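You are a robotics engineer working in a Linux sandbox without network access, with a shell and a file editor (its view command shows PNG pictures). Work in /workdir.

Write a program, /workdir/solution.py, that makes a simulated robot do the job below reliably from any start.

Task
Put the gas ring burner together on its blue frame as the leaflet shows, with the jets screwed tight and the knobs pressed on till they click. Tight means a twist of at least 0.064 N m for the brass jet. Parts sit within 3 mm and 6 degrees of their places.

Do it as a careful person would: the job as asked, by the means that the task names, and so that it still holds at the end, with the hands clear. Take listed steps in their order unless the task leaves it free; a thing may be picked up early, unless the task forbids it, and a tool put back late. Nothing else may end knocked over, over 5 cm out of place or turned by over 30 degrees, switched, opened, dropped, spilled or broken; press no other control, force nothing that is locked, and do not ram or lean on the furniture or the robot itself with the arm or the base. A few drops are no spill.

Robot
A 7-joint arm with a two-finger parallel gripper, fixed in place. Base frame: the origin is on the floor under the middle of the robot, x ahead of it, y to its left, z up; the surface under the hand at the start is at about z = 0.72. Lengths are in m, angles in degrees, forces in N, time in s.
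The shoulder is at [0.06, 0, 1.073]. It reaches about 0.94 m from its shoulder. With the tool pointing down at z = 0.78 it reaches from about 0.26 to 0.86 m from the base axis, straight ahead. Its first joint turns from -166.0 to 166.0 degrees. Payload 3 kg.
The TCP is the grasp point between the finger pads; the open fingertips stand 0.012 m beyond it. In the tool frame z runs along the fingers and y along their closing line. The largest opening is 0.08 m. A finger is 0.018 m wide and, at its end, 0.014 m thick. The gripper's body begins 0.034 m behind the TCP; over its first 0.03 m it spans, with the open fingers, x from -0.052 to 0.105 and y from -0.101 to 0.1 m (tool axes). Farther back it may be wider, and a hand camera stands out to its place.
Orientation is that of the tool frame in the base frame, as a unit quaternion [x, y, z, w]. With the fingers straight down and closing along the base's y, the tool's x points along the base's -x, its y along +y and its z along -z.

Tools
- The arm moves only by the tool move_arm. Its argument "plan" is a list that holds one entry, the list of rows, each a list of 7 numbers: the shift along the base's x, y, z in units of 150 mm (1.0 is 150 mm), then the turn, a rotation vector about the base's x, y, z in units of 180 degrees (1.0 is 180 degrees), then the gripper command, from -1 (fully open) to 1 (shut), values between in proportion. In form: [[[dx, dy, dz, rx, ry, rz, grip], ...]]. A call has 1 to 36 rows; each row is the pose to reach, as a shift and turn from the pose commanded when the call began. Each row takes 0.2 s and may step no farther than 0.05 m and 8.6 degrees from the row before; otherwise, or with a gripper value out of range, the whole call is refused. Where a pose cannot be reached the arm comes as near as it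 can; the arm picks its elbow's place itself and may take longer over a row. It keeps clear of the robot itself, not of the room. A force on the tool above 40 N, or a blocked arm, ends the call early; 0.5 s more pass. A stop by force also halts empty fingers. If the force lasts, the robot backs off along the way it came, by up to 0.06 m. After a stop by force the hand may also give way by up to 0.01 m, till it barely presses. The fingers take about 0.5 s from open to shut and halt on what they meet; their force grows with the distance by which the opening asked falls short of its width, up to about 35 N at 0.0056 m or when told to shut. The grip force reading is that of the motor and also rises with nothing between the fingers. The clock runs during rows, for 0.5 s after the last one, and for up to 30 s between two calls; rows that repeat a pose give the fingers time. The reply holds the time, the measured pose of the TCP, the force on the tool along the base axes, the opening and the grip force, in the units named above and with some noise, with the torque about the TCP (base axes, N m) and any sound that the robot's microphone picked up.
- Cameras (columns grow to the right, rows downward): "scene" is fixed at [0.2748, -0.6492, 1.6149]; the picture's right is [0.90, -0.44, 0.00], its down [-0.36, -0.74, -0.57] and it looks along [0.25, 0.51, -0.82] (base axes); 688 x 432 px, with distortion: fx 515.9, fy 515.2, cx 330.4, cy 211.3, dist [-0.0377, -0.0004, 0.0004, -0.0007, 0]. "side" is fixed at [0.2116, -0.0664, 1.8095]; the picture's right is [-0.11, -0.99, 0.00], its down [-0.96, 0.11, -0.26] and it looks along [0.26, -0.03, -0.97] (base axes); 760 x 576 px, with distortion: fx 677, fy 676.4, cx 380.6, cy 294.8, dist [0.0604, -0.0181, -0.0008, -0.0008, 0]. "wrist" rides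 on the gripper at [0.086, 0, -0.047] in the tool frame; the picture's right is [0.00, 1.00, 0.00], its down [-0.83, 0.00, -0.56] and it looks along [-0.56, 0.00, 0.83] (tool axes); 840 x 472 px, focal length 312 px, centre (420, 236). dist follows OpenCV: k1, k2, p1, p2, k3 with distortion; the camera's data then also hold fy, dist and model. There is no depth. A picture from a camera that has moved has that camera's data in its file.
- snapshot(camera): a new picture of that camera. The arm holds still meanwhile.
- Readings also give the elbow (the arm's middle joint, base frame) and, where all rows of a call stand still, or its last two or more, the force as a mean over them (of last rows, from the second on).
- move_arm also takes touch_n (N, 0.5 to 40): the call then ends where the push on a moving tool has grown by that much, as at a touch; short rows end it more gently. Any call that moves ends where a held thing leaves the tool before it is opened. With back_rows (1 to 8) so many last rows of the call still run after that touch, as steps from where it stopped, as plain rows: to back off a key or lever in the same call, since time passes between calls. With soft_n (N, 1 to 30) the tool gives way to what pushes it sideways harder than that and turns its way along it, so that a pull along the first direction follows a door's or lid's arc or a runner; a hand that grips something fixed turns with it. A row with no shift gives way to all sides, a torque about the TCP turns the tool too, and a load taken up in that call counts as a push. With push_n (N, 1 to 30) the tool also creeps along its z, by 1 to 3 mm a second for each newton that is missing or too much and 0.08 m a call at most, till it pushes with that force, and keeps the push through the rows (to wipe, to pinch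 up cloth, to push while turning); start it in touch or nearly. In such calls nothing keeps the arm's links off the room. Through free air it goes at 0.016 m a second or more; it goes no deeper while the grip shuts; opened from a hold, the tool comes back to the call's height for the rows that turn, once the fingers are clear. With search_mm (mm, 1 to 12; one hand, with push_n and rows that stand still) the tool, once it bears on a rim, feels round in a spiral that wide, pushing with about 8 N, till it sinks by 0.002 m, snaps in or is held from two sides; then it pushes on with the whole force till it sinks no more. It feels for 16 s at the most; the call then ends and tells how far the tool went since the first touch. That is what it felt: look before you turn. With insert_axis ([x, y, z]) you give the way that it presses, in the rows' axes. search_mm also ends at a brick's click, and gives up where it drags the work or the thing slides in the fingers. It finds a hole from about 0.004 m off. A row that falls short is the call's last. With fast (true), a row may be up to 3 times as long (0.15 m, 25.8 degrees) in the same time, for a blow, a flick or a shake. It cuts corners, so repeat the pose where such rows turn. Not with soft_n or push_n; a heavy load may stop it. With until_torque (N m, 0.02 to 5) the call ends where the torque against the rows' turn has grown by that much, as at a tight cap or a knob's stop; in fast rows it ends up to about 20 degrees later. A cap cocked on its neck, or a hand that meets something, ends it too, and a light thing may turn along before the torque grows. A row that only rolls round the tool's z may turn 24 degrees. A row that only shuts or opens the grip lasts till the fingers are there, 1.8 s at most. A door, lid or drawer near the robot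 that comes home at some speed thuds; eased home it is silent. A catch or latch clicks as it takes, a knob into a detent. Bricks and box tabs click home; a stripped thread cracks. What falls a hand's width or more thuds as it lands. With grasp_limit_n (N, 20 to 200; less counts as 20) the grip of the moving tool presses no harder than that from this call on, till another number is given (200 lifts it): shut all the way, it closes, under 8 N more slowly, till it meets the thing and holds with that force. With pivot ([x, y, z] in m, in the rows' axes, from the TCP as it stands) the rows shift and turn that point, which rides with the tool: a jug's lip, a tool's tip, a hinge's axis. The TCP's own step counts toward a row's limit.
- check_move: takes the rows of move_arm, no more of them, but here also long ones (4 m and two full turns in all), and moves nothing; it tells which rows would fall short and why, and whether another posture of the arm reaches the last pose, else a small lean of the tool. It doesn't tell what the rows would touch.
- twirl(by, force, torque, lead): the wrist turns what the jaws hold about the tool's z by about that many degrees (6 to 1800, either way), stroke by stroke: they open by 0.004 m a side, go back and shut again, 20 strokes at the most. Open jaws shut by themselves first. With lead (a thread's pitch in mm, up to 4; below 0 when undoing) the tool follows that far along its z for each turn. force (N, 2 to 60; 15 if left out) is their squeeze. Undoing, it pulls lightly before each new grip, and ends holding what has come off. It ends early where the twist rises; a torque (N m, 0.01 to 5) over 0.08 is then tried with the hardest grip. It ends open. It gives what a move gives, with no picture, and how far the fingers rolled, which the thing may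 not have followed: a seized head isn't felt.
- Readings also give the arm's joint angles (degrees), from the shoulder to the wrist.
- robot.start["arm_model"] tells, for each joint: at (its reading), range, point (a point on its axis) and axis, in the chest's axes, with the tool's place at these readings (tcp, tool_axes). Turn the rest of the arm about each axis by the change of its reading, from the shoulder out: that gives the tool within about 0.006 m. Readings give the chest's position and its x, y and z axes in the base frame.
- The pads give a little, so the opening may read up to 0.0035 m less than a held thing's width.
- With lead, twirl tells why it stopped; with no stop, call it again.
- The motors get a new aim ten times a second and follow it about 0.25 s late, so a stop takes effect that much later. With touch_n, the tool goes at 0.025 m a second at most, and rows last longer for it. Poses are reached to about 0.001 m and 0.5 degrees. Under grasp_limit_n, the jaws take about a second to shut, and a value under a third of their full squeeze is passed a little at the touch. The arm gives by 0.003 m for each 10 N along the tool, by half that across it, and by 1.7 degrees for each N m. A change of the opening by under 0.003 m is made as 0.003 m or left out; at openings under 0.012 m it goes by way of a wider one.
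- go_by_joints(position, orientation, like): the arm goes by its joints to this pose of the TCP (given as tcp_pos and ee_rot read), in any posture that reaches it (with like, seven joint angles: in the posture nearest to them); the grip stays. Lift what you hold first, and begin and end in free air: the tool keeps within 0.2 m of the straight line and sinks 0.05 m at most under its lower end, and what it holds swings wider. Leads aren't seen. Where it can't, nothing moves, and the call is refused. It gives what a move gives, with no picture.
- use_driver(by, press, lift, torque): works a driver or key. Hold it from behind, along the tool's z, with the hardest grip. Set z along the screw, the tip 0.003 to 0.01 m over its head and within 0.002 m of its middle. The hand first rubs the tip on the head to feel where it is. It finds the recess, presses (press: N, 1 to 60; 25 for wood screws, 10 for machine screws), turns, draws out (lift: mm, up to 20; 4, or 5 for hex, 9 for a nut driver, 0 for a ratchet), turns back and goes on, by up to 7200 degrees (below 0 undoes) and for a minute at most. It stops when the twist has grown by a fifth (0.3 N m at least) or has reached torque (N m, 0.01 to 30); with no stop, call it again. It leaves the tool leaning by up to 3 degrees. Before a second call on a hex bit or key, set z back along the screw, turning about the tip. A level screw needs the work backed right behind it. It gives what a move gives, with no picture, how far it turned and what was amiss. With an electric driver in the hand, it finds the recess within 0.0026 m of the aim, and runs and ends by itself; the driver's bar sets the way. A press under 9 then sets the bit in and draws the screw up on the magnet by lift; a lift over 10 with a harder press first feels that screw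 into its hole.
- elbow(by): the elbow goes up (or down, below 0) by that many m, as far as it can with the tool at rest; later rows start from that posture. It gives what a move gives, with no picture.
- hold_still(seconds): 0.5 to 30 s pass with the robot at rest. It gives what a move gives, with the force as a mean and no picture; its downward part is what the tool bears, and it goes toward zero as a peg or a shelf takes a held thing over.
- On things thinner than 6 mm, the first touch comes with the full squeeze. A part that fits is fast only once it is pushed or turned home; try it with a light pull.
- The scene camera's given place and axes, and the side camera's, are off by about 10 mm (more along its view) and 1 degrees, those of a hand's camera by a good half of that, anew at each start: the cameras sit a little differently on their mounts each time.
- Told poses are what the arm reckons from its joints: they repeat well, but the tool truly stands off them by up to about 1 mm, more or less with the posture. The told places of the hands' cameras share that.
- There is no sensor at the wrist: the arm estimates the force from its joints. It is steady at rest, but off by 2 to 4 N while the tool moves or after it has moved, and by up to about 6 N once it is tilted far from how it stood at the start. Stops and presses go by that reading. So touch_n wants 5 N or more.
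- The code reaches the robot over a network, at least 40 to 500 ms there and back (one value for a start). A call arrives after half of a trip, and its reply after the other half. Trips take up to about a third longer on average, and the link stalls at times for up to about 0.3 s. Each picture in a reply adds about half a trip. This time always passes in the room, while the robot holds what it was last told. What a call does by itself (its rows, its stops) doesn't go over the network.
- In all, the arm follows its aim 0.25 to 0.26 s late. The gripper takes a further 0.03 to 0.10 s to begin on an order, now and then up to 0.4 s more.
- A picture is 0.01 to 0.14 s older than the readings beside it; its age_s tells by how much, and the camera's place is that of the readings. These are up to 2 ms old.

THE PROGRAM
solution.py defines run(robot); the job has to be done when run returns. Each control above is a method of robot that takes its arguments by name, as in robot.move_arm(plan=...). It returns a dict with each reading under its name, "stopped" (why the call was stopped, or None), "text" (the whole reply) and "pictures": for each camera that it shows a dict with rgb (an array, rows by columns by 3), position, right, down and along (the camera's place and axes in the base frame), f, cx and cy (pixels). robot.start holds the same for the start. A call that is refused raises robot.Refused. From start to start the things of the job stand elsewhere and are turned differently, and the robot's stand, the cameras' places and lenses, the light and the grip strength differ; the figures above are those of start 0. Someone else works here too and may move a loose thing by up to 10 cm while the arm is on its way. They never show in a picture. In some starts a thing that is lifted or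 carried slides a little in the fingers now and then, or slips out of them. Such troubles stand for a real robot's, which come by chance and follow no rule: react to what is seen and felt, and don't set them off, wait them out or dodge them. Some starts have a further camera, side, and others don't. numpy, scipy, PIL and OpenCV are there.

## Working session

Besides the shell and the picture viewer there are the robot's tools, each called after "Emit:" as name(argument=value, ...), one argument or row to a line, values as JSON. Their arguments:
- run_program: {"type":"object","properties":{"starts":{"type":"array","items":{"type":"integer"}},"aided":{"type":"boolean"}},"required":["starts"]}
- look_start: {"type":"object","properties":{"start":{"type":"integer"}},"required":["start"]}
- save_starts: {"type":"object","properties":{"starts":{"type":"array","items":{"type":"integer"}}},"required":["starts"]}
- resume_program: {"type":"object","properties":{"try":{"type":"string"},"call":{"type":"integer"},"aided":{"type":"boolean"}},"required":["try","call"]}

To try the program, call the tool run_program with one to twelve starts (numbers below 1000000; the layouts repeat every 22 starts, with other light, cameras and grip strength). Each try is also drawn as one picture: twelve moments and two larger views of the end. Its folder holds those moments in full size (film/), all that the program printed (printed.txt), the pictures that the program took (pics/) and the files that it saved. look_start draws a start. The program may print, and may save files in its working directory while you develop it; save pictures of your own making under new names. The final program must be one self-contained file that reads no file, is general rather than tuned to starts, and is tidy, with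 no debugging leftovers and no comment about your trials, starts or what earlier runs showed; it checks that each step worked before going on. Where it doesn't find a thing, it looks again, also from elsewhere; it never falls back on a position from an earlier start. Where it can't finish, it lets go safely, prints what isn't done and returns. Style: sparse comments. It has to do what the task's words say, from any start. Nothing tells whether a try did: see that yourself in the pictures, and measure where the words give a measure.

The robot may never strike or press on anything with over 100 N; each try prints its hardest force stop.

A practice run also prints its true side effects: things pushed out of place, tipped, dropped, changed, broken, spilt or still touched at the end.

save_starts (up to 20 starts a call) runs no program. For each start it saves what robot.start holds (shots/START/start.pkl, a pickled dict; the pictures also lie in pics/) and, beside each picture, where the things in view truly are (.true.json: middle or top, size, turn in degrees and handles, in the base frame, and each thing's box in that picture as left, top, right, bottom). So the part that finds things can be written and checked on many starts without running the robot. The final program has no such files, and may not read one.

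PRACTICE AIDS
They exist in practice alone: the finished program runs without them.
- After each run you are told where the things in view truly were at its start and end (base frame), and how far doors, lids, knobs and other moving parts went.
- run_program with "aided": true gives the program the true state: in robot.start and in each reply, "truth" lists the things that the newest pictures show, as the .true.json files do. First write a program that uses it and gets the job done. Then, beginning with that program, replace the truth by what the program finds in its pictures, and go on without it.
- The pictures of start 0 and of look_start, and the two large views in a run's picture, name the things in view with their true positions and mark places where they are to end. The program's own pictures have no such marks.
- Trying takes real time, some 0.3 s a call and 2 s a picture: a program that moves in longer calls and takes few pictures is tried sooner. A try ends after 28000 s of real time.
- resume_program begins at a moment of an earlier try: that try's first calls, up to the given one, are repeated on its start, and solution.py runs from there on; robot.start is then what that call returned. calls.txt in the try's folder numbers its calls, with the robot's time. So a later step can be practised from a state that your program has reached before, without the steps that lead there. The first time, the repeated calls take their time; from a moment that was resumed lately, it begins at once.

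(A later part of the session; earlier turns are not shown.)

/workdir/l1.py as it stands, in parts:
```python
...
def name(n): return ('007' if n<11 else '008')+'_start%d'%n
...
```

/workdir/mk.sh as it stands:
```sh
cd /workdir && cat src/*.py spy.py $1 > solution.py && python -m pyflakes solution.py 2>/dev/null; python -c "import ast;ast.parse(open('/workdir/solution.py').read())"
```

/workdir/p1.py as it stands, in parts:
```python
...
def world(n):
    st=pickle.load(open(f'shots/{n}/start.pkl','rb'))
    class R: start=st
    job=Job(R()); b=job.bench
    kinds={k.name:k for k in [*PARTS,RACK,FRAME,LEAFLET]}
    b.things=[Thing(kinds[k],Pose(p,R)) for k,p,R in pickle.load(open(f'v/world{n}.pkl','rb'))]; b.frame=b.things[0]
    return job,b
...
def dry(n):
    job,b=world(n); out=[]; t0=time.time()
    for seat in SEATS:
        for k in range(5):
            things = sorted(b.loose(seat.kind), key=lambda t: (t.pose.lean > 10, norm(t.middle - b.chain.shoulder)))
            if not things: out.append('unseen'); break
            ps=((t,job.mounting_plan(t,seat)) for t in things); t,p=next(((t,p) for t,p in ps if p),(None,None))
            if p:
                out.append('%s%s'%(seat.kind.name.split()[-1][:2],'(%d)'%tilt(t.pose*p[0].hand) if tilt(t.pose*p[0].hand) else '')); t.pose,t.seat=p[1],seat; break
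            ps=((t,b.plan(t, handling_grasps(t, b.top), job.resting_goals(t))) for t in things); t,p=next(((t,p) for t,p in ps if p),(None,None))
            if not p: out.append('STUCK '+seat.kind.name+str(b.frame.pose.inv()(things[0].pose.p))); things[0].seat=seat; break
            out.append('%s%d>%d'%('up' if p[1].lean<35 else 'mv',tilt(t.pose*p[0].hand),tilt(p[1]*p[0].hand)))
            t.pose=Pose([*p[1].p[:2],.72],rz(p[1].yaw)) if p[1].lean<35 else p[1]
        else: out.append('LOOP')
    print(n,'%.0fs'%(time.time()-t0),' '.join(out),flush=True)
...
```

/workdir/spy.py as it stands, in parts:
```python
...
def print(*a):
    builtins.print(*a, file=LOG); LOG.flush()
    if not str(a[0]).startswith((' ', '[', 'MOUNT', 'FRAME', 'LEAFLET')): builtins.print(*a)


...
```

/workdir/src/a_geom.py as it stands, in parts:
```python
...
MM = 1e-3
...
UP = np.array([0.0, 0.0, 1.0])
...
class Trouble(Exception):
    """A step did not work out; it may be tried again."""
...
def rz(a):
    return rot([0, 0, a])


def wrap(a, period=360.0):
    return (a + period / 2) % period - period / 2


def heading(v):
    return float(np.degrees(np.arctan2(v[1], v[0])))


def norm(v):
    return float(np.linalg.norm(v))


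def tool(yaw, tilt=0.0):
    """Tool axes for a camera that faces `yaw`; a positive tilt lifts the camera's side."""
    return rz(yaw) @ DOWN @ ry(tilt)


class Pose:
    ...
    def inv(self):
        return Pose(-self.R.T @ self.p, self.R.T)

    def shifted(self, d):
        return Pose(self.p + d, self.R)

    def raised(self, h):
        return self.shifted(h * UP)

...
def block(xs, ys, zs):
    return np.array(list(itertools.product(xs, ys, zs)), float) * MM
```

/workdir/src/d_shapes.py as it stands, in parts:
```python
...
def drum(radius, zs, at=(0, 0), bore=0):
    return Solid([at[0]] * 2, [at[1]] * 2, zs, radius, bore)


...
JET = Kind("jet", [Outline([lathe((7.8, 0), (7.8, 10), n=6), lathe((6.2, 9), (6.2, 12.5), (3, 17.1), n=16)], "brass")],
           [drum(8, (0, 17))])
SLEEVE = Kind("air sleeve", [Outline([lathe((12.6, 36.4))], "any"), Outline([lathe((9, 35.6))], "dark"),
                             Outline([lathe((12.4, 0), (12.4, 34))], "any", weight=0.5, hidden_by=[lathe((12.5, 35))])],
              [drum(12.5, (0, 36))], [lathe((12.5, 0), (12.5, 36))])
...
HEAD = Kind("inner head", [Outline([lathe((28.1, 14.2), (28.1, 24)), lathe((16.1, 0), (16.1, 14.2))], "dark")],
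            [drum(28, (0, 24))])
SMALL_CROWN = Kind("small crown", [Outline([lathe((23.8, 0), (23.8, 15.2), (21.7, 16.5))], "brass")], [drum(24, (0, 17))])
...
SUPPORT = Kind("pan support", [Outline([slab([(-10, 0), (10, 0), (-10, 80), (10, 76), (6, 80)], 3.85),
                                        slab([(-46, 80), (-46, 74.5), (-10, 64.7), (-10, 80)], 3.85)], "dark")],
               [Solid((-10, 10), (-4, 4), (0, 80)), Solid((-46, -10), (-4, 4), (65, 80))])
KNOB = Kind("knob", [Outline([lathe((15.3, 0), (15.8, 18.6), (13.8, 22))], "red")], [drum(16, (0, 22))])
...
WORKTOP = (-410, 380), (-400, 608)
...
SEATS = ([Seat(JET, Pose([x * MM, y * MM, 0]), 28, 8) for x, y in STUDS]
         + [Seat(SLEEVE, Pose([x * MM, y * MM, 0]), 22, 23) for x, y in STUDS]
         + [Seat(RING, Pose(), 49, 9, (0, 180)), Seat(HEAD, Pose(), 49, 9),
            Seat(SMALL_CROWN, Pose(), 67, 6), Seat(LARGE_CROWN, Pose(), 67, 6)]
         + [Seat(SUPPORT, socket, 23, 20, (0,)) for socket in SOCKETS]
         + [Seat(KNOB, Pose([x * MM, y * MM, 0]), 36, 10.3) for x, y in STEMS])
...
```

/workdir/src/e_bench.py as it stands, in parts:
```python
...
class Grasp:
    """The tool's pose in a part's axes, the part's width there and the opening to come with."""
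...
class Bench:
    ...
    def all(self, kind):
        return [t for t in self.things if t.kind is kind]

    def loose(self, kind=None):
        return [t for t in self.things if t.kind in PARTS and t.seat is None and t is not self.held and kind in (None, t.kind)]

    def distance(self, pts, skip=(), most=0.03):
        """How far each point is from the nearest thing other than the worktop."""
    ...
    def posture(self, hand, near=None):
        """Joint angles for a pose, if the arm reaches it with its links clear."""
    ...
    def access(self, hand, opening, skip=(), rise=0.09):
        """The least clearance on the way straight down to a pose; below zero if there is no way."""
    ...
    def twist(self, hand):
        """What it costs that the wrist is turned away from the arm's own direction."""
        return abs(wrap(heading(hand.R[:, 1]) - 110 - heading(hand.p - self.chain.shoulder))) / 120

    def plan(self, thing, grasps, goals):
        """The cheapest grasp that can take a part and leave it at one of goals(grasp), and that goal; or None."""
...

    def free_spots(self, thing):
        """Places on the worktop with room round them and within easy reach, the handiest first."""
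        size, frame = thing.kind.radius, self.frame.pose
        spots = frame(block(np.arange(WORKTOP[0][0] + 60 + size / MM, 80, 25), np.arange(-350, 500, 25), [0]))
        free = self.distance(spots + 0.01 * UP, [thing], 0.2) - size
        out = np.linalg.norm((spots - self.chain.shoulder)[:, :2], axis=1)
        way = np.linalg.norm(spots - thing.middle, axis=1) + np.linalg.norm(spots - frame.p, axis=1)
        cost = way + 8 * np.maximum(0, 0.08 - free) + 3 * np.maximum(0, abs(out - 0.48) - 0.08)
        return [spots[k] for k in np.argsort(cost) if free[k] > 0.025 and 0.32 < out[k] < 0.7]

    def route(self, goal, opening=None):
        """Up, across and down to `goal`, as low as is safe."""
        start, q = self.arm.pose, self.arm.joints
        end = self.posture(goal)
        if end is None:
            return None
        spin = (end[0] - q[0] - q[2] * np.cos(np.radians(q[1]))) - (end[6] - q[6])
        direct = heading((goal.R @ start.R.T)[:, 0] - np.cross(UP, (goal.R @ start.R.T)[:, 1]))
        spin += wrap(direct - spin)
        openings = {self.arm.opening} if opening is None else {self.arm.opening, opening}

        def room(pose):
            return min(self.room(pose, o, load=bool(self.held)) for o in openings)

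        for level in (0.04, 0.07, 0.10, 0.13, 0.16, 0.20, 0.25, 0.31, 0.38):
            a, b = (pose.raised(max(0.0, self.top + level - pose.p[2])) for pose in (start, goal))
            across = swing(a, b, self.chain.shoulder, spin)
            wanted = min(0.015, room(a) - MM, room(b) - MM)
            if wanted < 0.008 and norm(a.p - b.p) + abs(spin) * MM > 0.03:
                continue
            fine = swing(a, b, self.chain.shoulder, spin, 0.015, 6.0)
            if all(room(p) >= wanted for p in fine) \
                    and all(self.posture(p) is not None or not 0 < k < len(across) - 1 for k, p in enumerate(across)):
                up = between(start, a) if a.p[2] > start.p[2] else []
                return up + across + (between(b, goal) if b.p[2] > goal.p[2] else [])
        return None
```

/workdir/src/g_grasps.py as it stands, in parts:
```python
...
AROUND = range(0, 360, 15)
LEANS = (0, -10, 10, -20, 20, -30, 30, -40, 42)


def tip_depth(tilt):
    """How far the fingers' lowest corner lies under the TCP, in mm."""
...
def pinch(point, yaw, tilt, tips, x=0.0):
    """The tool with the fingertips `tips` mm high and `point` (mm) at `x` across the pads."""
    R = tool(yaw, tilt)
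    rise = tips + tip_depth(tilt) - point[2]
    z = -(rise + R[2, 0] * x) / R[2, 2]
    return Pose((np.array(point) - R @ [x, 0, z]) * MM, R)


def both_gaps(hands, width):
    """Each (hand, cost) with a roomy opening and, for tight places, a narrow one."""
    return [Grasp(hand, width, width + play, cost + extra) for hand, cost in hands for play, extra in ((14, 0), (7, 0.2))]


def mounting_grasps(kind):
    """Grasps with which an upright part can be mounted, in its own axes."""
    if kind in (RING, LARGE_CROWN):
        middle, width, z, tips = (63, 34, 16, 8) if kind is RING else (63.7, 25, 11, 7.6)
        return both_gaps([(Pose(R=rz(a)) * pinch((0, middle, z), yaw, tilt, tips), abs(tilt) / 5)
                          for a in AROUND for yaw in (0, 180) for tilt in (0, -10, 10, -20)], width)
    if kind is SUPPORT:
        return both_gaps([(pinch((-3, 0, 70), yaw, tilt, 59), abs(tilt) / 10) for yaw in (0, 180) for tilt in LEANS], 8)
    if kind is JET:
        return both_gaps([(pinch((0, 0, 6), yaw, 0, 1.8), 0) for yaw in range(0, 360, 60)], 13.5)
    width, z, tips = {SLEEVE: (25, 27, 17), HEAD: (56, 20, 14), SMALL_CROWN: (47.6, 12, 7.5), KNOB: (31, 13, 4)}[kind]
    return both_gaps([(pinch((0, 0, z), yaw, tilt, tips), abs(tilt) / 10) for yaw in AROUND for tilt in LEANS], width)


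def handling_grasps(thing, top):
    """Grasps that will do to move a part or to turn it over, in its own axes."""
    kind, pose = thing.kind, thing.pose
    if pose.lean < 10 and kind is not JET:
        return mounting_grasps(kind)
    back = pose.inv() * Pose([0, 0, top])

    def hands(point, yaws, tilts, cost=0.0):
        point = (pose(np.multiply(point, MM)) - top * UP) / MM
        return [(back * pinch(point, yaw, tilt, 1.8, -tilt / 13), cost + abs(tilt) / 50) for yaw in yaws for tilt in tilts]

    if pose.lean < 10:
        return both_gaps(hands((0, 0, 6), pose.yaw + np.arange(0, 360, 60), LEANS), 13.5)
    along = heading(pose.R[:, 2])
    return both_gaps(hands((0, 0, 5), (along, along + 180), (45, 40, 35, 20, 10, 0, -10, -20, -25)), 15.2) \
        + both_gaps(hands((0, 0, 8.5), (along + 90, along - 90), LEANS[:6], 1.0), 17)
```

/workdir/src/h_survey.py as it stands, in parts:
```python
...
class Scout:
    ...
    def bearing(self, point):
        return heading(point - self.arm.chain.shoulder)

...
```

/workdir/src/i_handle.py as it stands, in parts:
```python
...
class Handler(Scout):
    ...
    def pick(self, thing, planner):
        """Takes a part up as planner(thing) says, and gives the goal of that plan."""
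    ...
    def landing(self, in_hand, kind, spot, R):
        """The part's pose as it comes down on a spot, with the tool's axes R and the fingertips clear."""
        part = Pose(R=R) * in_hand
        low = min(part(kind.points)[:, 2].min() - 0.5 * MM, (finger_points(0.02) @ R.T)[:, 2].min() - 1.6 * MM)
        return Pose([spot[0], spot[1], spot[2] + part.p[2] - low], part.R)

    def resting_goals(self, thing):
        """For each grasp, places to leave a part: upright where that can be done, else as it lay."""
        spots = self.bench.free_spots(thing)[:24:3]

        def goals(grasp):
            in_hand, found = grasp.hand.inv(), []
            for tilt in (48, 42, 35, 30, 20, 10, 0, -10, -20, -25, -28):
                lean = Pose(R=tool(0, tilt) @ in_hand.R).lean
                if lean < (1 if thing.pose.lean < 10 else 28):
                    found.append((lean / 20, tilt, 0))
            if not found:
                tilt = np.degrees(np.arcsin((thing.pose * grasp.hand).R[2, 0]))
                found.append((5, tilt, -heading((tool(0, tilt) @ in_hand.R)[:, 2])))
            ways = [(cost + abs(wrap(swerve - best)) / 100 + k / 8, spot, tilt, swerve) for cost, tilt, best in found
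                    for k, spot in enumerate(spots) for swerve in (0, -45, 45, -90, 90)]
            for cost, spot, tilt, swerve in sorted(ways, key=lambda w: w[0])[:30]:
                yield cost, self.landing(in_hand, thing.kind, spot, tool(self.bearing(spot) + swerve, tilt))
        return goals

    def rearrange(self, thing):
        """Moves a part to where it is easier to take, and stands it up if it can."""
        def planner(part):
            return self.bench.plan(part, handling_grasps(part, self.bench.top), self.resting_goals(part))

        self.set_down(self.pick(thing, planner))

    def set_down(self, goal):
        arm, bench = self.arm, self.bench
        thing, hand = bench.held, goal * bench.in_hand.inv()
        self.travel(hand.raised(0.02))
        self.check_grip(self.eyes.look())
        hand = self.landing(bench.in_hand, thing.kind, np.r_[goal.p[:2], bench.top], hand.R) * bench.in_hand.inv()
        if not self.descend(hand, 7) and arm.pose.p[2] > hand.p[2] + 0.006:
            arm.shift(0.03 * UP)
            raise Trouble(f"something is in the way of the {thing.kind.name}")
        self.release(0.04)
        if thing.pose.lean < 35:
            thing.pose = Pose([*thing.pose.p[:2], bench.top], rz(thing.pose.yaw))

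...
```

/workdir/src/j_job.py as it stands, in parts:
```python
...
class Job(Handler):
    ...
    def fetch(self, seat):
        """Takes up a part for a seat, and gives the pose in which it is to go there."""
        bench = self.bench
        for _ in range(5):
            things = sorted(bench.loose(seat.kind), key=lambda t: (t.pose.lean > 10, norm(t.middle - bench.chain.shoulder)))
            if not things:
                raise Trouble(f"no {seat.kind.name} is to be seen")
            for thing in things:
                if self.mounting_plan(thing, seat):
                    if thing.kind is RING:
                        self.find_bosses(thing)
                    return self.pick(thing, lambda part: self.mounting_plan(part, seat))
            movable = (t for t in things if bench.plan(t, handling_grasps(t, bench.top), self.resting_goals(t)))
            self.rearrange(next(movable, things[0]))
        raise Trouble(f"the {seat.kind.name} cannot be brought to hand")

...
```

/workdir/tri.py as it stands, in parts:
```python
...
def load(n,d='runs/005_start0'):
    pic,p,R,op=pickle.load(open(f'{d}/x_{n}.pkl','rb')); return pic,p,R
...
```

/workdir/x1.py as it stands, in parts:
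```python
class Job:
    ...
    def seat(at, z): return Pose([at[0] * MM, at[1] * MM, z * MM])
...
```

View /workdir/v/m.png

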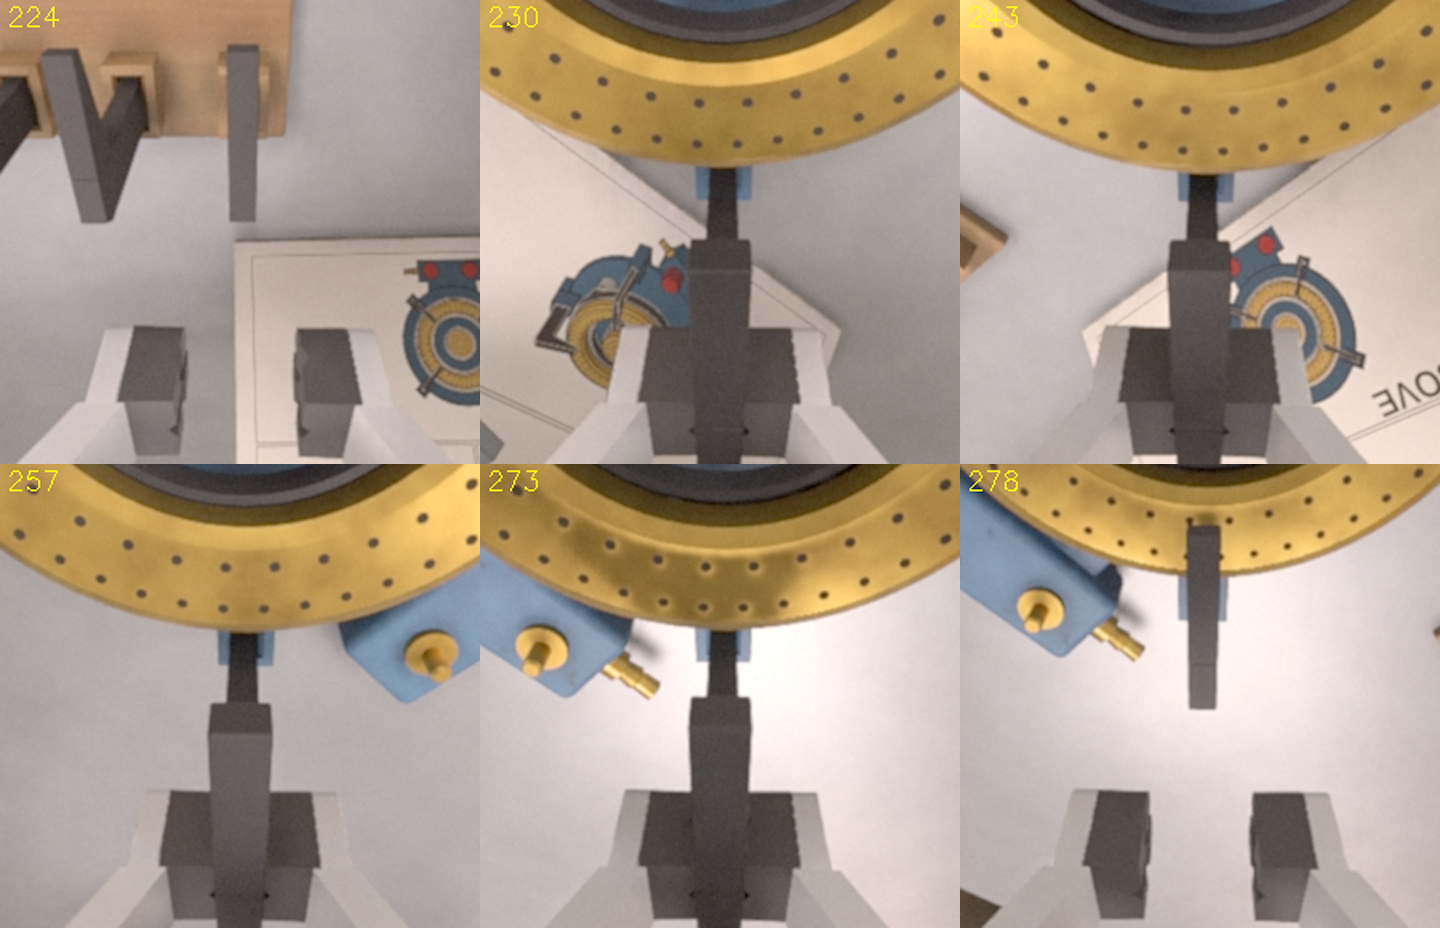

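```bash
cd /workdir; python - <<'E'
import re
def sub(f,a,b):
    s=open(f).read(); assert s.count(a)==1,(f,a,s.count(a)); open(f,'w').write(s.replace(a,b))
# grasps
s=open('src/g_grasps.py').read()
s=s[:s.index('def handling_grasps')]+'''def in_own_axes(thing, top, point, yaw, tilt):
    """The tool with its fingertips just over the worktop, pinching a part at one of its points (mm)."""
    point = (thing.pose(np.multiply(point, MM)) - top * UP) / MM
    return thing.pose.inv() * pinch(point, yaw, tilt, 1.8, -tilt / 13).raised(top)


def handling_grasps(thing, top):
    """Grasps that will do to move a part or to turn it over, in its own axes."""
    kind, pose = thing.kind, thing.pose
    if pose.lean < 10 and kind is not JET:
        return mounting_grasps(kind)

    def hands(point, yaws, tilts, cost=0.0):
        return [(in_own_axes(thing, top, point, yaw, tilt), cost + abs(tilt) / 50) for yaw in yaws for tilt in tilts]

    if pose.lean < 10:
        return both_gaps(hands((0, 0, 6), pose.yaw + np.arange(0, 360, 60), LEANS), 13.5)
    along = heading(pose.R[:, 2])
    return both_gaps(hands((0, 0, 5), (along, along + 180), (45, 40, 35, 20, 10, 0, -10, -20, -25)), 15.2) \\
        + both_gaps(hands((0, 0, 8.5), (along + 90, along - 90), LEANS[:6], 1.0), 17)


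def tight_grasps(thing, top):
    """A close-meshed choice of grasps, for a small part that is hemmed in."""
    ways = list(itertools.product(range(0, 360, 5), range(-30, 46, 5)))
    if thing.kind is JET:
        return [Grasp(in_own_axes(thing, top, (0, 0, 7), yaw, tilt), 16.5, 25, 1 + abs(tilt) / 50) for yaw, tilt in ways]
    if thing.kind not in WAISTS or thing.pose.lean > 10:
        return []
    width, height, tips = WAISTS[thing.kind]
    more = 4 * (thing.kind is SLEEVE)
    return [Grasp(pinch((0, 0, height + more), yaw, tilt, tips + more, -tilt / 13), width, width + 7, 1 + abs(tilt) / 50)
            for yaw, tilt in ways]
'''
s=s.replace('''    width, z, tips = {SLEEVE: (25, 27, 17), HEAD: (56, 20, 14), SMALL_CROWN: (47.6, 12, 7.5), KNOB: (31, 13, 4)}[kind]''','''    width, z, tips = WAISTS[kind]''')
s=s.replace('''LEANS = (0, -10, 10, -20, 20, -30, 30, -40, 42)
''','''LEANS = (0, -10, 10, -20, 20, -30, 30, -40, 42)
# Width, height of the pinch and height of the fingertips.
WAISTS = {SLEEVE: (25, 27, 17), HEAD: (56, 20, 14), SMALL_CROWN: (47.6, 12, 7.5), KNOB: (31, 13, 4)}
''')
open('src/g_grasps.py','w').write(s)
s=open('src/e_bench.py').read()
a=s.index('    def free_spots'); b=s.index('    def route')
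s=s[:a]+'''    def free_spots(self, thing, most=8):
        """Places on the worktop with room round them and within easy reach, the handiest first."""
        size, frame = thing.kind.radius, self.frame.pose
        spots = frame(block(np.arange(WORKTOP[0][0] + 60 + size / MM, 80, 20), np.arange(-350, 520, 20), [0]))
        free = self.distance(spots + 0.01 * UP, [thing], 0.2) - size
        headroom = self.distance(spots + 0.04 * UP, [thing], 0.2)
        out = np.linalg.norm((spots - self.chain.shoulder)[:, :2], axis=1)
        way = np.linalg.norm(spots - thing.middle, axis=1) + np.linalg.norm(spots - frame.p, axis=1)
        cost = way + 8 * np.maximum(0, 0.08 - free) + 6 * np.maximum(0, 0.12 - headroom) + 3 * np.maximum(0, abs(out - 0.48) - 0.08)
        if thing.kind is SUPPORT:
            cost += 20 * np.maximum(0, 0.14 - free) + 20 * np.maximum(0, 0.25 - np.linalg.norm(spots - frame.p, axis=1))
        found = []
        for k in np.argsort(cost):
            if len(found) < most and free[k] > 0.025 and 0.32 < out[k] < 0.7 and all(norm(spots[k] - s) > 0.035 for s in found):
                found.append(spots[k])
        return found

    def blockers(self, thing, grasps):
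        """The fewest loose parts that would have to go for one of the grasps to have room."""
        near = [t for t in self.loose() if t is not thing and norm(t.middle - thing.middle) < 0.15 + t.kind.radius]
        best, least = [], np.inf
        for grasp in grasps:
            hand = thing.pose * grasp.hand
            room = self.access(hand, grasp.gap, near)
            if room > 2 * MM:
                those = [t for t in near if self.access(hand, grasp.gap, [o for o in near if o is not t]) < 0]
                cost = sum(2 if t.kind is SUPPORT else 1 for t in those) - min(room, 0.005) / 0.01
                if those and cost < least:
                    best, least = those, cost
        return best

'''+s[b:]
open('src/e_bench.py','w').write(s)
s=open('src/i_handle.py').read()
a=s.index('    def resting_goals'); b=s.index('    def set_down')
s=s[:a]+'''    def resting_goals(self, thing):
        """For each grasp, places to leave a part: upright where that can be done, else as it lay, pointing along the arm."""
        spots = self.bench.free_spots(thing)

        def goals(grasp):
            in_hand, ways = grasp.hand.inv(), []
            own = np.degrees(np.arcsin((thing.pose * grasp.hand).R[2, 0]))
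            swerves = range(-180, 180, 30)
            for tilt in (48, 42, 35, 30, 20, 10, 0, -10, -20, -25, -28) if thing.pose.lean > 10 else ():
                lean = Pose(R=tool(0, tilt) @ in_hand.R).lean
                ways += [(lean / 20 + abs(swerve) / 100, tilt, swerve) for swerve in swerves if lean < 28]
            if not ways:
                lying, along = thing.pose.lean > 10, heading((tool(0, own) @ in_hand.R)[:, 2])
                ways = [(lying * (5 + abs(wrap(swerve + along, 180)) / 30) + abs(swerve) / 100, own, swerve) for swerve in swerves]
            ways = [(cost + k / 6, spot, tilt, swerve) for cost, tilt, swerve in ways for k, spot in enumerate(spots)]
            for cost, spot, tilt, swerve in sorted(ways, key=lambda w: w[0])[:50]:
                yield cost, self.landing(in_hand, thing.kind, spot, tool(self.bearing(spot) + swerve, tilt))
        return goals

    def moving_plan(self, thing):
        bench, goals = self.bench, self.resting_goals(thing)
        return bench.plan(thing, handling_grasps(thing, bench.top), goals) or bench.plan(thing, tight_grasps(thing, bench.top), goals)

    def next_to_move(self, things):
        """One of the parts, if it can be moved; else a neighbour that is in its way."""
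        bench = self.bench
        for thing in things:
            if self.moving_plan(thing):
                return thing
        for thing in things:
            for other in bench.blockers(thing, handling_grasps(thing, bench.top) + tight_grasps(thing, bench.top)):
                if self.moving_plan(other):
                    return other
        raise Trouble(f"the {things[0].kind.name} cannot be got at", things[0].middle)

'''+s[b:]
open('src/i_handle.py','w').write(s)
sub('src/j_job.py','''            movable = (t for t in things if bench.plan(t, handling_grasps(t, bench.top), self.resting_goals(t)))
            self.rearrange(next(movable, things[0]))
''','''            self.set_down(self.pick(self.next_to_move(things), self.moving_plan))
''')
sub('src/j_job.py','for _ in range(5):\n            things','for _ in range(10):\n            things')
s=open('p1.py').read()
a=s.index('            ps=((t,b.plan(t, handling'); b=s.index("        else: out.append('LOOP')")
s=s[:a]+'''            try: t=job.next_to_move(things)
            except Trouble: out.append('STUCK '+seat.kind.name+str(b.frame.pose.inv()(things[0].pose.p))); things[0].seat=seat; break
            p=job.moving_plan(t); h=t.pose*p[0].hand
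            out.append('%s%s%s%d>%d%s'%('' if t.kind is seat.kind else t.kind.name.split()[-1][:2].upper()+':','up' if p[1].lean<35<t.pose.lean else 'mv','*' if p[0].cost>=1 and p[0].gap-p[0].width<.009 else '',tilt(h),tilt(p[1]*p[0].hand),'[%.0f]'%(b.access(h,p[0].gap)/MM) if b.access(h,p[0].gap)<.004 else ''))
            t.pose=Pose([*p[1].p[:2],.72],rz(p[1].yaw)) if p[1].lean<35 else p[1]
'''+s[b:]
s=s.replace('for k in range(5)','for k in range(10)')
open('p1.py','w').write(s)
E
export OMP_NUM_THREADS=1; (python p1.py 0 1 2 3 4 5 6 7 8 9 10 > v/a.txt 2>&1 &  python p1.py 11 12 13 14 15 16 17 18 19 20 21 > v/b.txt 2>&1; wait); cat v/a.txt v/b.txt
```

```text
0 8s mv0>0 up-25>48 je mv0>0 mv0>0 mv0>0 mv0>0 mv0>0 mv0>0 mv0>0 mv0>0 mv0>0 mv0>0 LOOP mv0>0 mv0>0 mv0>0 mv0>0 mv0>0 mv0>0 mv0>0 mv0>0 mv0>0 mv0>0 LOOP sl sl sl ri he cr cr su su su su kn kn
1 6s up45>-25 je up-20>48[2] je mv-10>-10[2] mv0>0 mv0>0 mv0>0 mv0>0 mv0>0 mv0>0 mv0>0 mv0>0 mv0>0 LOOP sl sl sl ri he cr cr su su su su(10) kn kn
2 1s up-25>48 je up-25>48 je up-25>48 je sl sl sl ri he cr cr su su su mv-10>-10[2] su kn kn
3 13s mv10>10 mv0>0 mv0>0 mv0>0 mv0>0 mv0>0 mv0>0 mv0>0 mv0>0 mv0>0 LOOP mv0>0 mv0>0 mv0>0 mv0>0 mv0>0 mv0>0 mv0>0 mv0>0 mv0>0 mv0>0 LOOP mv0>0 mv0>0 mv0>0 mv0>0 mv0>0 mv0>0 mv0>0 mv0>0 mv0>0 mv0>0 LOOP sl sl sl ri he cr cr su su su su(30) kn kn
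4 3s mv0>0 up-20>48 je up-25>48 je mv-10>-10 up-25>48 je sl sl sl ri he cr(30) cr su su su su(10) kn kn
5 3s mv0>0 up-25>48 je up35>-28 je mv0>0 up45>-20 je sl sl sl ri he(-10) cr cr su su su su(10) kn(-20) kn
6 5s mv0>0 up45>-25 je up-20>48[2] je mv*0>0[2] up45>-25 je sl sl sl ri he cr cr su su su su(10) kn kn(-20)
7 12s up-20>48[2] je mv0>0 up45>-20 je up-25>48 je sl sl mv*35>35[4] sl ri he cr(-30) cr su su su su kn kn
8 4s up-25>48 je up-25>48 je up*40>-28[3] je sl sl sl ri he cr cr su su su su(42) kn kn
9 24s up35>-28 je mv*0>0[1] up45>-20 je STUCK jet[ 0.0996 -0.2769  0.0068] sl sl SU:mv0>0 SU:mv0>0 sl(42) ri he cr cr su su su su kn kn
10 12s mv0>0 mv0>0 mv0>0 mv0>0 mv0>0 mv0>0 mv0>0 mv0>0 mv0>0 mv0>0 LOOP mv0>0 mv0>0 mv0>0 mv0>0 mv0>0 mv0>0 mv0>0 mv0>0 mv0>0 mv0>0 LOOP mv0>0 mv0>0 mv0>0 mv0>0 mv0>0 mv0>0 mv0>0 mv0>0 mv0>0 mv0>0 LOOP sl sl sl ri he cr cr su su su su(10) kn(-10) kn
11 2s up-25>48 je up-25>48 je mv0>0 up45>-25 je sl sl sl(-10) ri he cr cr su su su(-10) su(42) kn kn
12 3s up-20>48 je up-25>48[3] je up45>-20 je sl sl sl ri he cr(-10) cr su su su su(10) kn(-20) kn
13 2s up45>-20 je up-20>48 je up-25>48 je sl sl sl ri unseen cr(-10) cr su su su su kn kn
14 24s up-20>48[2] je SU:mv0>0 mv*0>0[3] up-25>48[3] je SU:mv0>0 SL:mv20>20 mv*45>45[2] up-25>48 je sl sl sl ri he cr cr su su su su kn kn
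15 2s up-25>48 je up-20>48 je up-20>48 je sl sl sl(-10) ri he cr cr su su su su kn kn
16 5s up45>-20 je up-25>48 je STUCK jet[ 0.1132 -0.3538  0.0068] sl sl sl ri he cr cr su su su su(10) kn(-10) kn
17 2s up35>-28 je up-25>48 je mv0>0 up-20>48[4] je sl sl sl ri he cr(-10) cr su su su su kn kn
18 8s up-25>48 je up-25>48 je SU:mv0>0 mv*5>5[3] mv0>0 up-20>48[4] je sl sl sl ri he cr(-30) cr su su su su(10) kn kn
19 5s mv0>0 up-25>48 je up-25>48 je STUCK jet[ 0.1123 -0.1959  0.0068] sl sl sl ri he cr cr su su su su(42) kn kn
20 14s mv0>0 mv0>0 mv0>0 mv0>0 mv0>0 mv0>0 mv0>0 mv0>0 mv0>0 mv0>0 LOOP mv0>0 mv0>0 mv0>0 mv0>0 mv0>0 mv0>0 mv0>0 mv0>0 mv0>0 mv0>0 LOOP mv0>0 mv0>0 mv0>0 mv0>0 mv0>0 mv0>0 mv0>0 mv0>0 mv0>0 mv0>0 LOOP sl sl sl ri he cr cr su su su su kn kn
21 3s mv0>0 up-20>48 je up-20>48[2] je mv45>45 up-20>48 je sl sl sl ri he cr(-10) cr(-10) su su su(-10) su(42) kn kn
```

```bash
cd /workdir; cat > p5.py <<'E'
from p1 import *
job,b=world(0)
things = sorted(b.loose(JET), key=lambda t: (t.pose.lean > 10, norm(t.middle - b.chain.shoulder)))
things[0].seat=SEATS[0]; things[0].pose=b.frame.pose*SEATS[0].pose
t=things[1]
for k in range(2):
    print('at',np.round(b.frame.pose.inv()(t.middle)/MM),'axis rel',wrap(heading(t.pose.R[:,2])-job.bearing(t.middle)),'lean',t.pose.lean,'r',norm((t.middle-b.chain.shoulder)[:2]))
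    for g in handling_grasps(t,b.top)[::2]:
        h=t.pose*g.hand; gl=list(job.resting_goals(t)(g))
        print('  yaw %.0f tilt %d acc %.1f room %.1f reach %s cost %.1f tw %.1f'%(wrap(heading(h.R[:,1])-90-job.bearing(t.middle)),tilt(h),b.access(h,g.gap)/MM,b.room(h,g.gap)/MM,b.posture(h) is not None,g.cost,b.twist(h)),'goal %.1f lean %.0f'%(gl[0][0],gl[0][1].lean),sum(b.access(x*g.hand,.02,[t])>0 for c,x in gl)) if k==1 and g.cost<1 and gl[0][0]<5 else 0
    p=job.moving_plan(t); t.pose=p[1]
for n,xy in ((16,(105,-352)),(19,(113,-187)),(9,(108,-277))):
    job,b=world(n); t=min(b.loose(),key=lambda t:norm(b.frame.pose.inv()(t.middle)[:2]/MM-xy))
    near=[x for x in b.loose() if x is not t]
    rows=[]
    for g in tight_grasps(t,b.top):
        h=t.pose*g.hand; q=b.posture(h)
        if q is not None:
            rows.append((round(b.room(h,g.gap,near)/MM,1),[round(b.room(h.raised(z),g.gap,near)/MM) for z in (.03,.06,.09)],b.posture(h.raised(.09),q) is not None,round(b.room(h,g.gap)/MM,1),round(wrap(heading(h.R[:,1])-90-job.bearing(t.middle))),tilt(h)))
    print(n); [print('  ',r) for r in sorted(rows,reverse=True)[:6]]
E
OMP_NUM_THREADS=1 python p5.py
```

```text
at [-144. -141.    7.] axis rel 66.51259593459591 lean 90.0 r 0.549696750485434
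at [-115. -195.    7.] axis rel 0.0 lean 90.0 r 0.6050823585257304
  yaw 0 tilt 45 acc -1000.0 room -2.7 reach True cost 0.9 tw 0.2 goal 0.9 lean 17 23
  yaw 0 tilt 40 acc -1000.0 room -2.3 reach True cost 0.8 tw 0.2 goal 1.1 lean 22 20
  yaw 0 tilt 35 acc -1000.0 room -4.7 reach True cost 0.7 tw 0.2 goal 1.4 lean 27 16
  yaw 180 tilt -20 acc -1000.0 room 6.6 reach True cost 0.4 tw 1.3 goal 1.1 lean 22 24
  yaw 180 tilt -25 acc -1000.0 room -0.2 reach True cost 0.5 tw 1.3 goal 0.9 lean 17 23
16
   (np.float64(1.0), [17, 27, 27], True, np.float64(-11.5), 130, 40)
   (np.float64(0.9), [17, 27, 27], True, np.float64(-11.5), 130, 45)
   (np.float64(0.9), [17, 27, 27], True, np.float64(-12.3), 140, 45)
   (np.float64(0.9), [6, 12, 27], True, np.float64(-10.2), 160, 30)
   (np.float64(0.9), [2, 9, 27], True, np.float64(-6.0), 170, 40)
   (np.float64(0.8), [18, 27, 27], True, np.float64(-10.9), 155, 45)
19
   (np.float64(1.2), [18, 27, 27], True, np.float64(-0.4), -166, 20)
   (np.float64(1.2), [18, 27, 27], True, np.float64(-6.5), -136, 35)
   (np.float64(1.1), [18, 27, 27], True, np.float64(-6.6), -136, 30)
   (np.float64(1.0), [18, 27, 27], True, np.float64(-6.0), -171, 20)
   (np.float64(0.9), [17, 27, 27], True, np.float64(-5.7), -171, 25)
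   (np.float64(0.8), [17, 27, 27], True, np.float64(-6.3), -171, 30)
9
   (np.float64(1.8), [19, 27, 27], True, np.float64(-6.7), -169, 30)
   (np.float64(0.9), [19, 27, 27], True, np.float64(-6.6), -174, 30)
   (np.float64(-0.4), [18, 27, 27], True, np.float64(-4.2), -174, 25)
   (np.float64(-0.9), [19, 27, 27], True, np.float64(-6.5), -174, 35)
   (np.float64(-1.1), [18, 27, 27], True, np.float64(-6.4), -179, 35)
   (np.float64(-3.2), [15, 27, 27], True, np.float64(-5.4), -179, 30)
```

```bash
cd /workdir; cat > ed.py <<'E'
def sub(f,a,b):
    f='/workdir/src/'+f; s=open(f).read(); assert s.count(a)==1,(f,a,s.count(a)); open(f,'w').write(s.replace(a,b))
def cut(f,a,b,new):
    f='/workdir/src/'+f; s=open(f).read(); i=s.index(a); j=s.index(b,i) if b else len(s); open(f,'w').write(s[:i]+new+s[j:])
E
python - <<'E'
from ed import *
sub('d_shapes.py','[drum(8, (0, 17))])','[drum(7.8, (0, 10)), drum(6, (10, 14)), drum(3.5, (14, 17))])')
sub('g_grasps.py','16.5, 25,','16.5, 27,')
cut('i_handle.py','    def resting_goals','    def moving_plan','''    def resting_goals(self, thing):
        """For each grasp, places to leave a part: upright where that can be done, else where it can be stood up next."""
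        bench, lying = self.bench, thing.pose.lean > 10
        spots, swerves, known = bench.free_spots(thing), range(-180, 180, 30), {}

        def can_be_stood(k, along):
            if (k, along) not in known:
                hands = pinch((0, 0, 7), along, 40, 1.8), pinch((0, 0, 7), along + 180, -20, 1.8)
                known[k, along] = any(bench.access(hand.shifted(spots[k]), 0.04, [thing]) > 6 * MM for hand in hands)
            return known[k, along]

        def goals(grasp):
            in_hand, ways = grasp.hand.inv(), []
            for tilt in (48, 42, 35, 30, 20, 10, 0, -10, -20, -25, -28) if lying else ():
                lean = Pose(R=tool(0, tilt) @ in_hand.R).lean
                ways += [(lean / 20 + abs(swerve) / 100, tilt, swerve) for swerve in swerves if lean < 28]
            if not ways:
                tilt = np.degrees(np.arcsin((thing.pose * grasp.hand).R[2, 0]))
                ways = [(6 * lying + abs(swerve) / 100, tilt, swerve) for swerve in swerves]
            for cost, k, tilt, swerve in sorted((c + k / 6, k, t, s) for c, t, s in ways for k in range(len(spots)))[:80]:
                goal = self.landing(in_hand, thing.kind, spots[k], tool(self.bearing(spots[k]) + swerve, tilt))
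                if goal.lean < 35 or can_be_stood(k, round(heading(goal.R[:, 2]), -1)):
                    yield cost, goal
        return goals

''')
sub('e_bench.py','6 * np.maximum(0, 0.12 - headroom)','6 * np.maximum(0, 0.14 - headroom)')
E
export OMP_NUM_THREADS=1; (python p1.py 0 1 2 3 4 5 6 7 8 9 10 > v/a.txt 2>&1 &  python p1.py 11 12 13 14 15 16 17 18 19 20 21 > v/b.txt 2>&1; wait); cat v/a.txt v/b.txt
```

```text
0 3s mv0>0 up45>-25 je mv0>0 up45>-25 je up-25>48 je sl sl sl ri he cr cr su su su su kn kn
1 4s up45>-25 mv10>10 mv10>10 mv10>10 mv10>10 mv10>10 mv10>10 mv10>10 mv10>10 mv10>10 LOOP mv10>10 mv10>10 mv10>10 mv10>10 mv10>10 mv10>10 mv10>10 mv10>10 mv10>10 mv10>10 LOOP mv10>10 mv10>10 mv10>10 mv10>10 mv10>10 mv10>10 mv10>10 mv10>10 mv10>10 mv10>10 LOOP sl sl sl ri he cr cr su su su su(10) kn kn
2 2s up-25>48 je up-25>48 je up-25>48 je sl sl sl ri he cr cr su su su mv-10>-10[2] su kn kn
3 3s mv-10>-10 up45>-20 je up-20>48 je mv-10>-10[3] up-20>48 je sl sl sl ri he cr cr su su su su(30) kn kn
4 3s mv0>0 up-20>48 je up-25>48 je mv-10>-10 up45>-25 je sl sl sl ri he cr(30) cr su su su su(10) kn kn
5 4s mv0>0 up45>-20 je up35>-28 je mv0>0 up45>-20 je sl sl sl ri he(-10) cr cr su su su su(10) kn(-20) kn
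6 5s mv0>0 up45>-25 je up-20>48[2] je mv0>0[3] up-25>48 je sl sl sl ri he cr cr su su su su(10) kn kn(-20)
7 12s up-20>48[2] je mv0>0 up45>-20 je up-25>48 je sl sl mv*35>35[4] sl ri he cr(-30) cr su su su su kn kn
8 5s up-25>48 je up-25>48 je up40>-28 je sl sl sl ri he cr cr su su su su(42) kn kn
9 27s up35>-28 je mv10>10[3] up45>-20 je SU:mv0>0 SU:mv0>0 SU:mv0>0 mv30>30[3] up-25>42 je sl sl sl(42) ri he cr cr su su su su kn kn
10 6s mv0>0 up-25>48 je up-25>48 je mv-10>-10[4] up45>-25 je sl sl sl ri he cr cr su su su su(10) kn(-10) kn
11 2s up-25>48 je up-25>48 je mv0>0 up45>-20 je sl sl sl(-10) ri he cr cr su su su(-10) su(42) kn kn
12 3s up-20>48 je up-25>48[3] je up45>-20 je sl sl sl ri he cr(-10) cr su su su su(10) kn(-20) kn
13 2s up45>-20 je up-20>48 je up-25>48 je sl sl sl ri unseen cr(-10) cr su su su su kn kn
14 33s up-20>48[2] je SU:mv0>0 mv0>0[4] up45>-25 je SL:mv*-20>-20[3] mv40>40[2] up-20>48[1] je sl sl sl ri he cr cr su su su su kn kn
15 2s up-25>48 je up-20>48 je up-20>48 je sl sl sl(-10) ri he cr cr su su su su kn kn
16 6s up45>-20 je up-25>48 je mv-25>-25[3] up-25>48 je sl sl sl ri he cr cr su su su su(10) kn(-10) kn
17 3s up35>-28 je up-25>48 je mv0>0 up45>-25 je sl sl sl ri he cr(-10) cr su su su su kn kn
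18 9s up40>-25 je up-25>48 je SU:mv0>0 mv5>5 up-25>48 je sl sl sl ri he cr(-30) cr su su su su(10) kn kn
19 10s mv0>0 up-20>48 je up-25>48 je SU:mv0>0 mv20>20[3] up-25>48 je sl sl sl ri he cr cr su su su su(42) kn kn
20 18s mv0>0 mv0>0 mv0>0 mv0>0 mv0>0 mv0>0 mv0>0 mv0>0 mv0>0 mv0>0 LOOP mv0>0 mv0>0 mv0>0 mv0>0 mv0>0 mv0>0 mv0>0 mv0>0 mv0>0 mv0>0 LOOP mv0>0 mv0>0 mv0>0 mv0>0 mv0>0 mv0>0 mv0>0 mv0>0 mv0>0 mv0>0 LOOP sl sl sl ri he cr cr su su su su kn kn
21 3s mv0>0 up-20>48 je up-20>48[2] je mv-10>-10 up45>-20 je sl sl sl ri he cr(-10) cr(-10) su su su(-10) su(42) kn kn
```

```bash
cd /workdir; cat > p5.py <<'E'
from p1 import *
for n in (1,20):
  job,b=world(n)
  t=sorted(b.loose(JET), key=lambda t: (t.pose.lean > 10, norm(t.middle - b.chain.shoulder)))[0]
  print([np.round(b.frame.pose.inv()(s)[:2]/MM).tolist()+[round(norm((s-b.chain.shoulder)[:2]),2)] for s in b.free_spots(t)])
  for k in range(2):
    p=job.moving_plan(t); t.pose=Pose([*p[1].p[:2],.72],rz(p[1].yaw)) if p[1].lean<35 else p[1]
    print('at',np.round(b.frame.pose.inv()(t.middle)/MM),'axis rel',wrap(heading(t.pose.R[:,2])-job.bearing(t.middle)),'lean',t.pose.lean,'r',norm((t.middle-b.chain.shoulder)[:2]),'cost',p[2])
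    if t.pose.lean<10:
        for g in mounting_grasps(JET): print('   ',b.access(t.pose*g.hand,g.gap),b.room(t.pose*g.hand,g.gap))
        break
    for g in handling_grasps(t,b.top)[::2]:
        h=t.pose*g.hand; gl=list(job.resting_goals(t)(g))
        print('  yaw %.0f tilt %d acc %.1f room %.1f reach %s cost %.1f tw %.1f'%(wrap(heading(h.R[:,1])-90-job.bearing(t.middle)),tilt(h),b.access(h,g.gap)/MM,b.room(h,g.gap)/MM,b.posture(h) is not None,g.cost,b.twist(h)),'goal %.1f lean %.0f'%(gl[0][0],gl[0][1].lean),sum(b.access(x*g.hand,.02,[t])>0 for c,x in gl)) if k==1 and g.cost<1 and gl and gl[0][0]<5 else 0
E
OMP_NUM_THREADS=1 python p5.py
```

```text
[[-282.0, -10.0, 0.32], [-262.0, 30.0, 0.33], [-242.0, -10.0, 0.36], [-242.0, -50.0, 0.37], [-282.0, -50.0, 0.33], [-282.0, 290.0, 0.37], [-222.0, 30.0, 0.37], [-242.0, 310.0, 0.42]]
at [-282.  -10.    8.] axis rel 16.215987048756688 lean 0.0 r 0.320433838385755 cost 3.153670265556432
    -1.0 0.005950000000000011
    -1.0 0.002450000000000011
    -1.0 0.005950000000000004
    -1.0 0.0024499999999999956
    -1.0 0.005949999999999999
    -1.0 0.0024499999999999904
    -1.0 0.005950000000000011
    -1.0 0.002450000000000011
    -1.0 0.005950000000000004
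    -1.0 0.0024499999999999956
    -1.0 0.005949999999999999
    -1.0 0.002449999999999987
[[-242.0, 110.0, 0.35], [-242.0, 50.0, 0.36], [-202.0, 130.0, 0.39], [-322.0, -330.0, 0.53], [-202.0, 90.0, 0.39], [-242.0, 10.0, 0.37], [-282.0, -310.0, 0.54], [-342.0, -290.0, 0.49]]
at [-250.  106.    7.] axis rel -149.28281402753157 lean 90.0 r 0.34153742989124897 cost 6.45172471354913
at [-250.  106.    7.] axis rel -149.28281402753154 lean 90.0 r 0.34153742989124897 cost 6.3867973288886875
  yaw -149 tilt 45 acc -1000.0 room 6.8 reach False cost 0.9 tw 1.4 goal 0.9 lean 17 14
  yaw -149 tilt 40 acc -1000.0 room 6.8 reach False cost 0.8 tw 1.4 goal 1.1 lean 22 19
  yaw -149 tilt 35 acc -1000.0 room 6.8 reach False cost 0.7 tw 1.4 goal 1.4 lean 27 21
  yaw 31 tilt -20 acc -1000.0 room 6.8 reach False cost 0.4 tw 0.1 goal 1.1 lean 22 39
  yaw 31 tilt -25 acc -1000.0 room 6.8 reach False cost 0.5 tw 0.1 goal 0.9 lean 17 34
```

```bash
cd /workdir; python - <<'E'
from ed import *
sub('e_bench.py','''        cost = way + 8 * np.maximum(0, 0.08 - free) + 6 * np.maximum(0, 0.14 - headroom) + 3 * np.maximum(0, abs(out - 0.48) - 0.08)
''','''        cost = way + 8 * np.maximum(0, 0.08 - free) + 6 * np.maximum(0, 0.14 - headroom) + 8 * np.maximum(0, abs(out - 0.52) - 0.08)
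''')
sub('e_bench.py','0.32 < out[k] < 0.7','0.38 < out[k] < 0.72')
sub('i_handle.py','''                hands = pinch((0, 0, 7), along, 40, 1.8), pinch((0, 0, 7), along + 180, -20, 1.8)
                known[k, along] = any(bench.access(hand.shifted(spots[k]), 0.04, [thing]) > 6 * MM for hand in hands)
''','''                known[k, along] = any(
                    all(bench.access(pinch((0, 0, 7), yaw + off, tilt, 1.8).shifted(spots[k]), 0.04, [thing]) > 5 * MM
                        for off in (-12, 12)) for yaw, tilt in ((along, 40), (along + 180, -20)))
''')
E
export OMP_NUM_THREADS=1; (python p1.py 0 1 2 3 4 5 6 7 8 9 10 > v/a.txt 2>&1 &  python p1.py 11 12 13 14 15 16 17 18 19 20 21 > v/b.txt 2>&1; wait); cat v/a.txt v/b.txt | sed 's/ ri he.*//'; sh mk.sh
```

```text
0 3s mv0>0 mv0>0 up45>-25 je up45>-25 je up-25>48 je sl sl sl
1 3s up45>-20 je up-20>48[2] je mv-10>-10[2] up-20>48 je sl sl sl
2 2s up-25>48 je up-25>48 je up-25>48 je sl sl sl
3 2s mv10>10 up-20>48 je up-20>48 je mv-10>-10[3] up-20>48 je sl sl sl
4 4s mv0>0 up-20>48 je up-25>48 je mv-10>-10 up45>-25 je sl sl sl
5 4s mv0>0 up45>-20 je up35>-28 je mv0>0 up45>-25 je sl sl sl
6 6s mv0>0 up45>-25 je up-20>48[2] je mv0>0[3] up-25>48 je sl sl sl
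7 13s up-20>48[2] je mv0>0 up45>-25 je up-25>48 je sl sl mv*35>35[4] sl
8 6s up-25>48 je up-25>48 je up40>-28 je sl sl sl
9 29s up35>-28 je mv10>10[3] up45>-20 je SU:mv0>0 SU:mv0>0 SU:mv0>0 STUCK jet[ 0.0996 -0.2769  0.0068] sl sl sl(42)
10 7s mv0>0 up-25>48 je up-25>48 je mv-10>-10[4] up45>-25 je sl sl sl
11 3s up-25>48 je up-25>48 je mv0>0 up45>-20 je sl sl sl(-10)
12 3s up-20>48 je up-25>48[3] je up45>-20 je sl sl sl
13 2s up45>-20 je up-20>48 je up-25>48 je sl sl sl ri unseen cr(-10) cr su su su su kn kn
14 35s up-20>48[2] je SU:mv0>0 mv0>0[4] up45>-25 je SL:mv*-20>-20[3] mv40>40[2] up-25>48 je sl sl sl
15 2s up-25>48 je up45>-20 je up-20>48 je sl sl sl(-10)
16 7s up45>-20 je up-25>48 je mv-25>-25[3] up-25>48 je sl sl sl
17 4s up35>-28 je up-25>48 je mv0>0 up-25>48 je sl sl sl
18 10s up40>-25 je up-25>48 je SU:mv0>0 mv5>5 up-25>48 je sl sl sl
19 11s mv0>0 up-20>48 je up-25>48 je SU:mv0>0 mv20>20[3] up-25>48 je sl sl sl
20 3s mv0>0 up45>-20 je up45>-25 je up-25>48 je sl sl sl
21 4s mv0>0 up-20>48 je up-20>48[2] je mv-10>-10 up45>-20 je sl sl sl
```

```bash
cd /workdir; python - <<'E'
import json
t=json.load(open('runs/009_start0/truths.json'))
print(t['21'][0]); print([len(v) for v in t.values()])
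E
grep -n "twirl" -A1 runs/009_start0/texts.txt | head -8 | cut -c1-700; grep -n "#55 " -A1 runs/009_start0/texts.txt | cut -c1-900
```

```text
{'name': 'air sleeve', 'centre': [0.399, -0.197, 0.738], 'size': [0.025, 0.025, 0.036], 'yaw': 78.0, 'tilt': 0, 'foot_top_z': [0.72, 0.756]}
[16, 16, 16, 16, 16, 16, 16, 16, 16, 16, 16, 16, 16, 16, 16, 16, 16, 16, 16, 16, 16, 16, 16, 16, 16, 16, 16, 16, 16, 16, 16, 16, 16, 16, 16, 16, 16, 16, 16, 16, 16, 16, 16, 16, 16, 16, 16, 16, 16, 16, 16, 16, 16, 16, 16, 16, 16, 16, 16, 16, 16, 16, 16, 16, 16, 16, 16, 16, 16, 16, 16]
111:#56 twirl {'by': 720, 'force': 20, 'torque': 0.08, 'lead': 1.0}
112-   clock: 167.1 | tcp_pos: [0.6492, -0.1807, 0.7646] | ee_rot: [0.003, 1.0, -0.002, -0.004] | ft_force: [0.3, -0.9, -0.1] | mean force: [0.19, -0.85, -0.32] | moment: [0.05, -0.13, -0.1] | opening: 0.0224 | grip_force: 0.0 | joint angles: [-11.4, 40.0, -5.5, 110.0, 6.2, 30.7, -20.6] | fingers rolled: 720.0 | strokes: 6
--
115:#58 twirl {'by': 720, 'force': 20, 'torque': 0.08, 'lead': 1.0}
116-   clock: 226.5 | tcp_pos: [0.649, -0.1809, 0.7624] | ee_rot: [-0.087, 0.996, -0.003, -0.004] | ft_force: [1.3, -0.5, -0.7] | mean force: [1.29, -0.57, -0.73] | moment: [0.11, 0.2, -0.13] | opening: 0.0224 | grip_force: 0.0 | joint angles: [-16.5, 40.1, -0.5, 110.0, -0.3, 30.2, -26.6] | fingers rolled: 693.0 | strokes: 7 | stopped: the twist at the wrist rose to the torque asked for
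--
185:#93 twirl {'by': 720, 'force': 20, 'torque': 0.08, 'lead': 1.0}
186-   clock: 336.3 | tcp_pos: [0.6495, -0.2438, 0.7659] | ee_rot: [0.004, 1.0, 0.001, -0.003] | ft_force: [-0.4, -1.1, 0.0] | mean force: [-0.41, -1.03, -0.14] | moment: [-0.02, -0.19, 0.03] | opening: 0.0224 | grip_force: 0.1 | joint angles: [-21.7, 42.3, -0.7, 104.9, 0.8, 33.1, -22.5] | fingers rolled: 720.0 | strokes: 6
109:#55 move_arm {'plan': 5, 'touch_n': 7}
110-   clock: 114.4 | tcp_pos: [0.6498, -0.1806, 0.7664] | ee_rot: [0.0, 1.0, 0.0, 0.001] | ft_force: [0.5, -1.3, 0.8] | moment: [0.23, 0.04, -0.01] | opening: 0.0132 | grip_force: 34.5 | joint angles: [-2.1, 40.9, -14.6, 109.9, 18.5, 31.5, -29.2] | stopped in row 4: the force on the tool changed by as much as was asked; the commanded pose now lies on the row's line, as far along as the tool got
```

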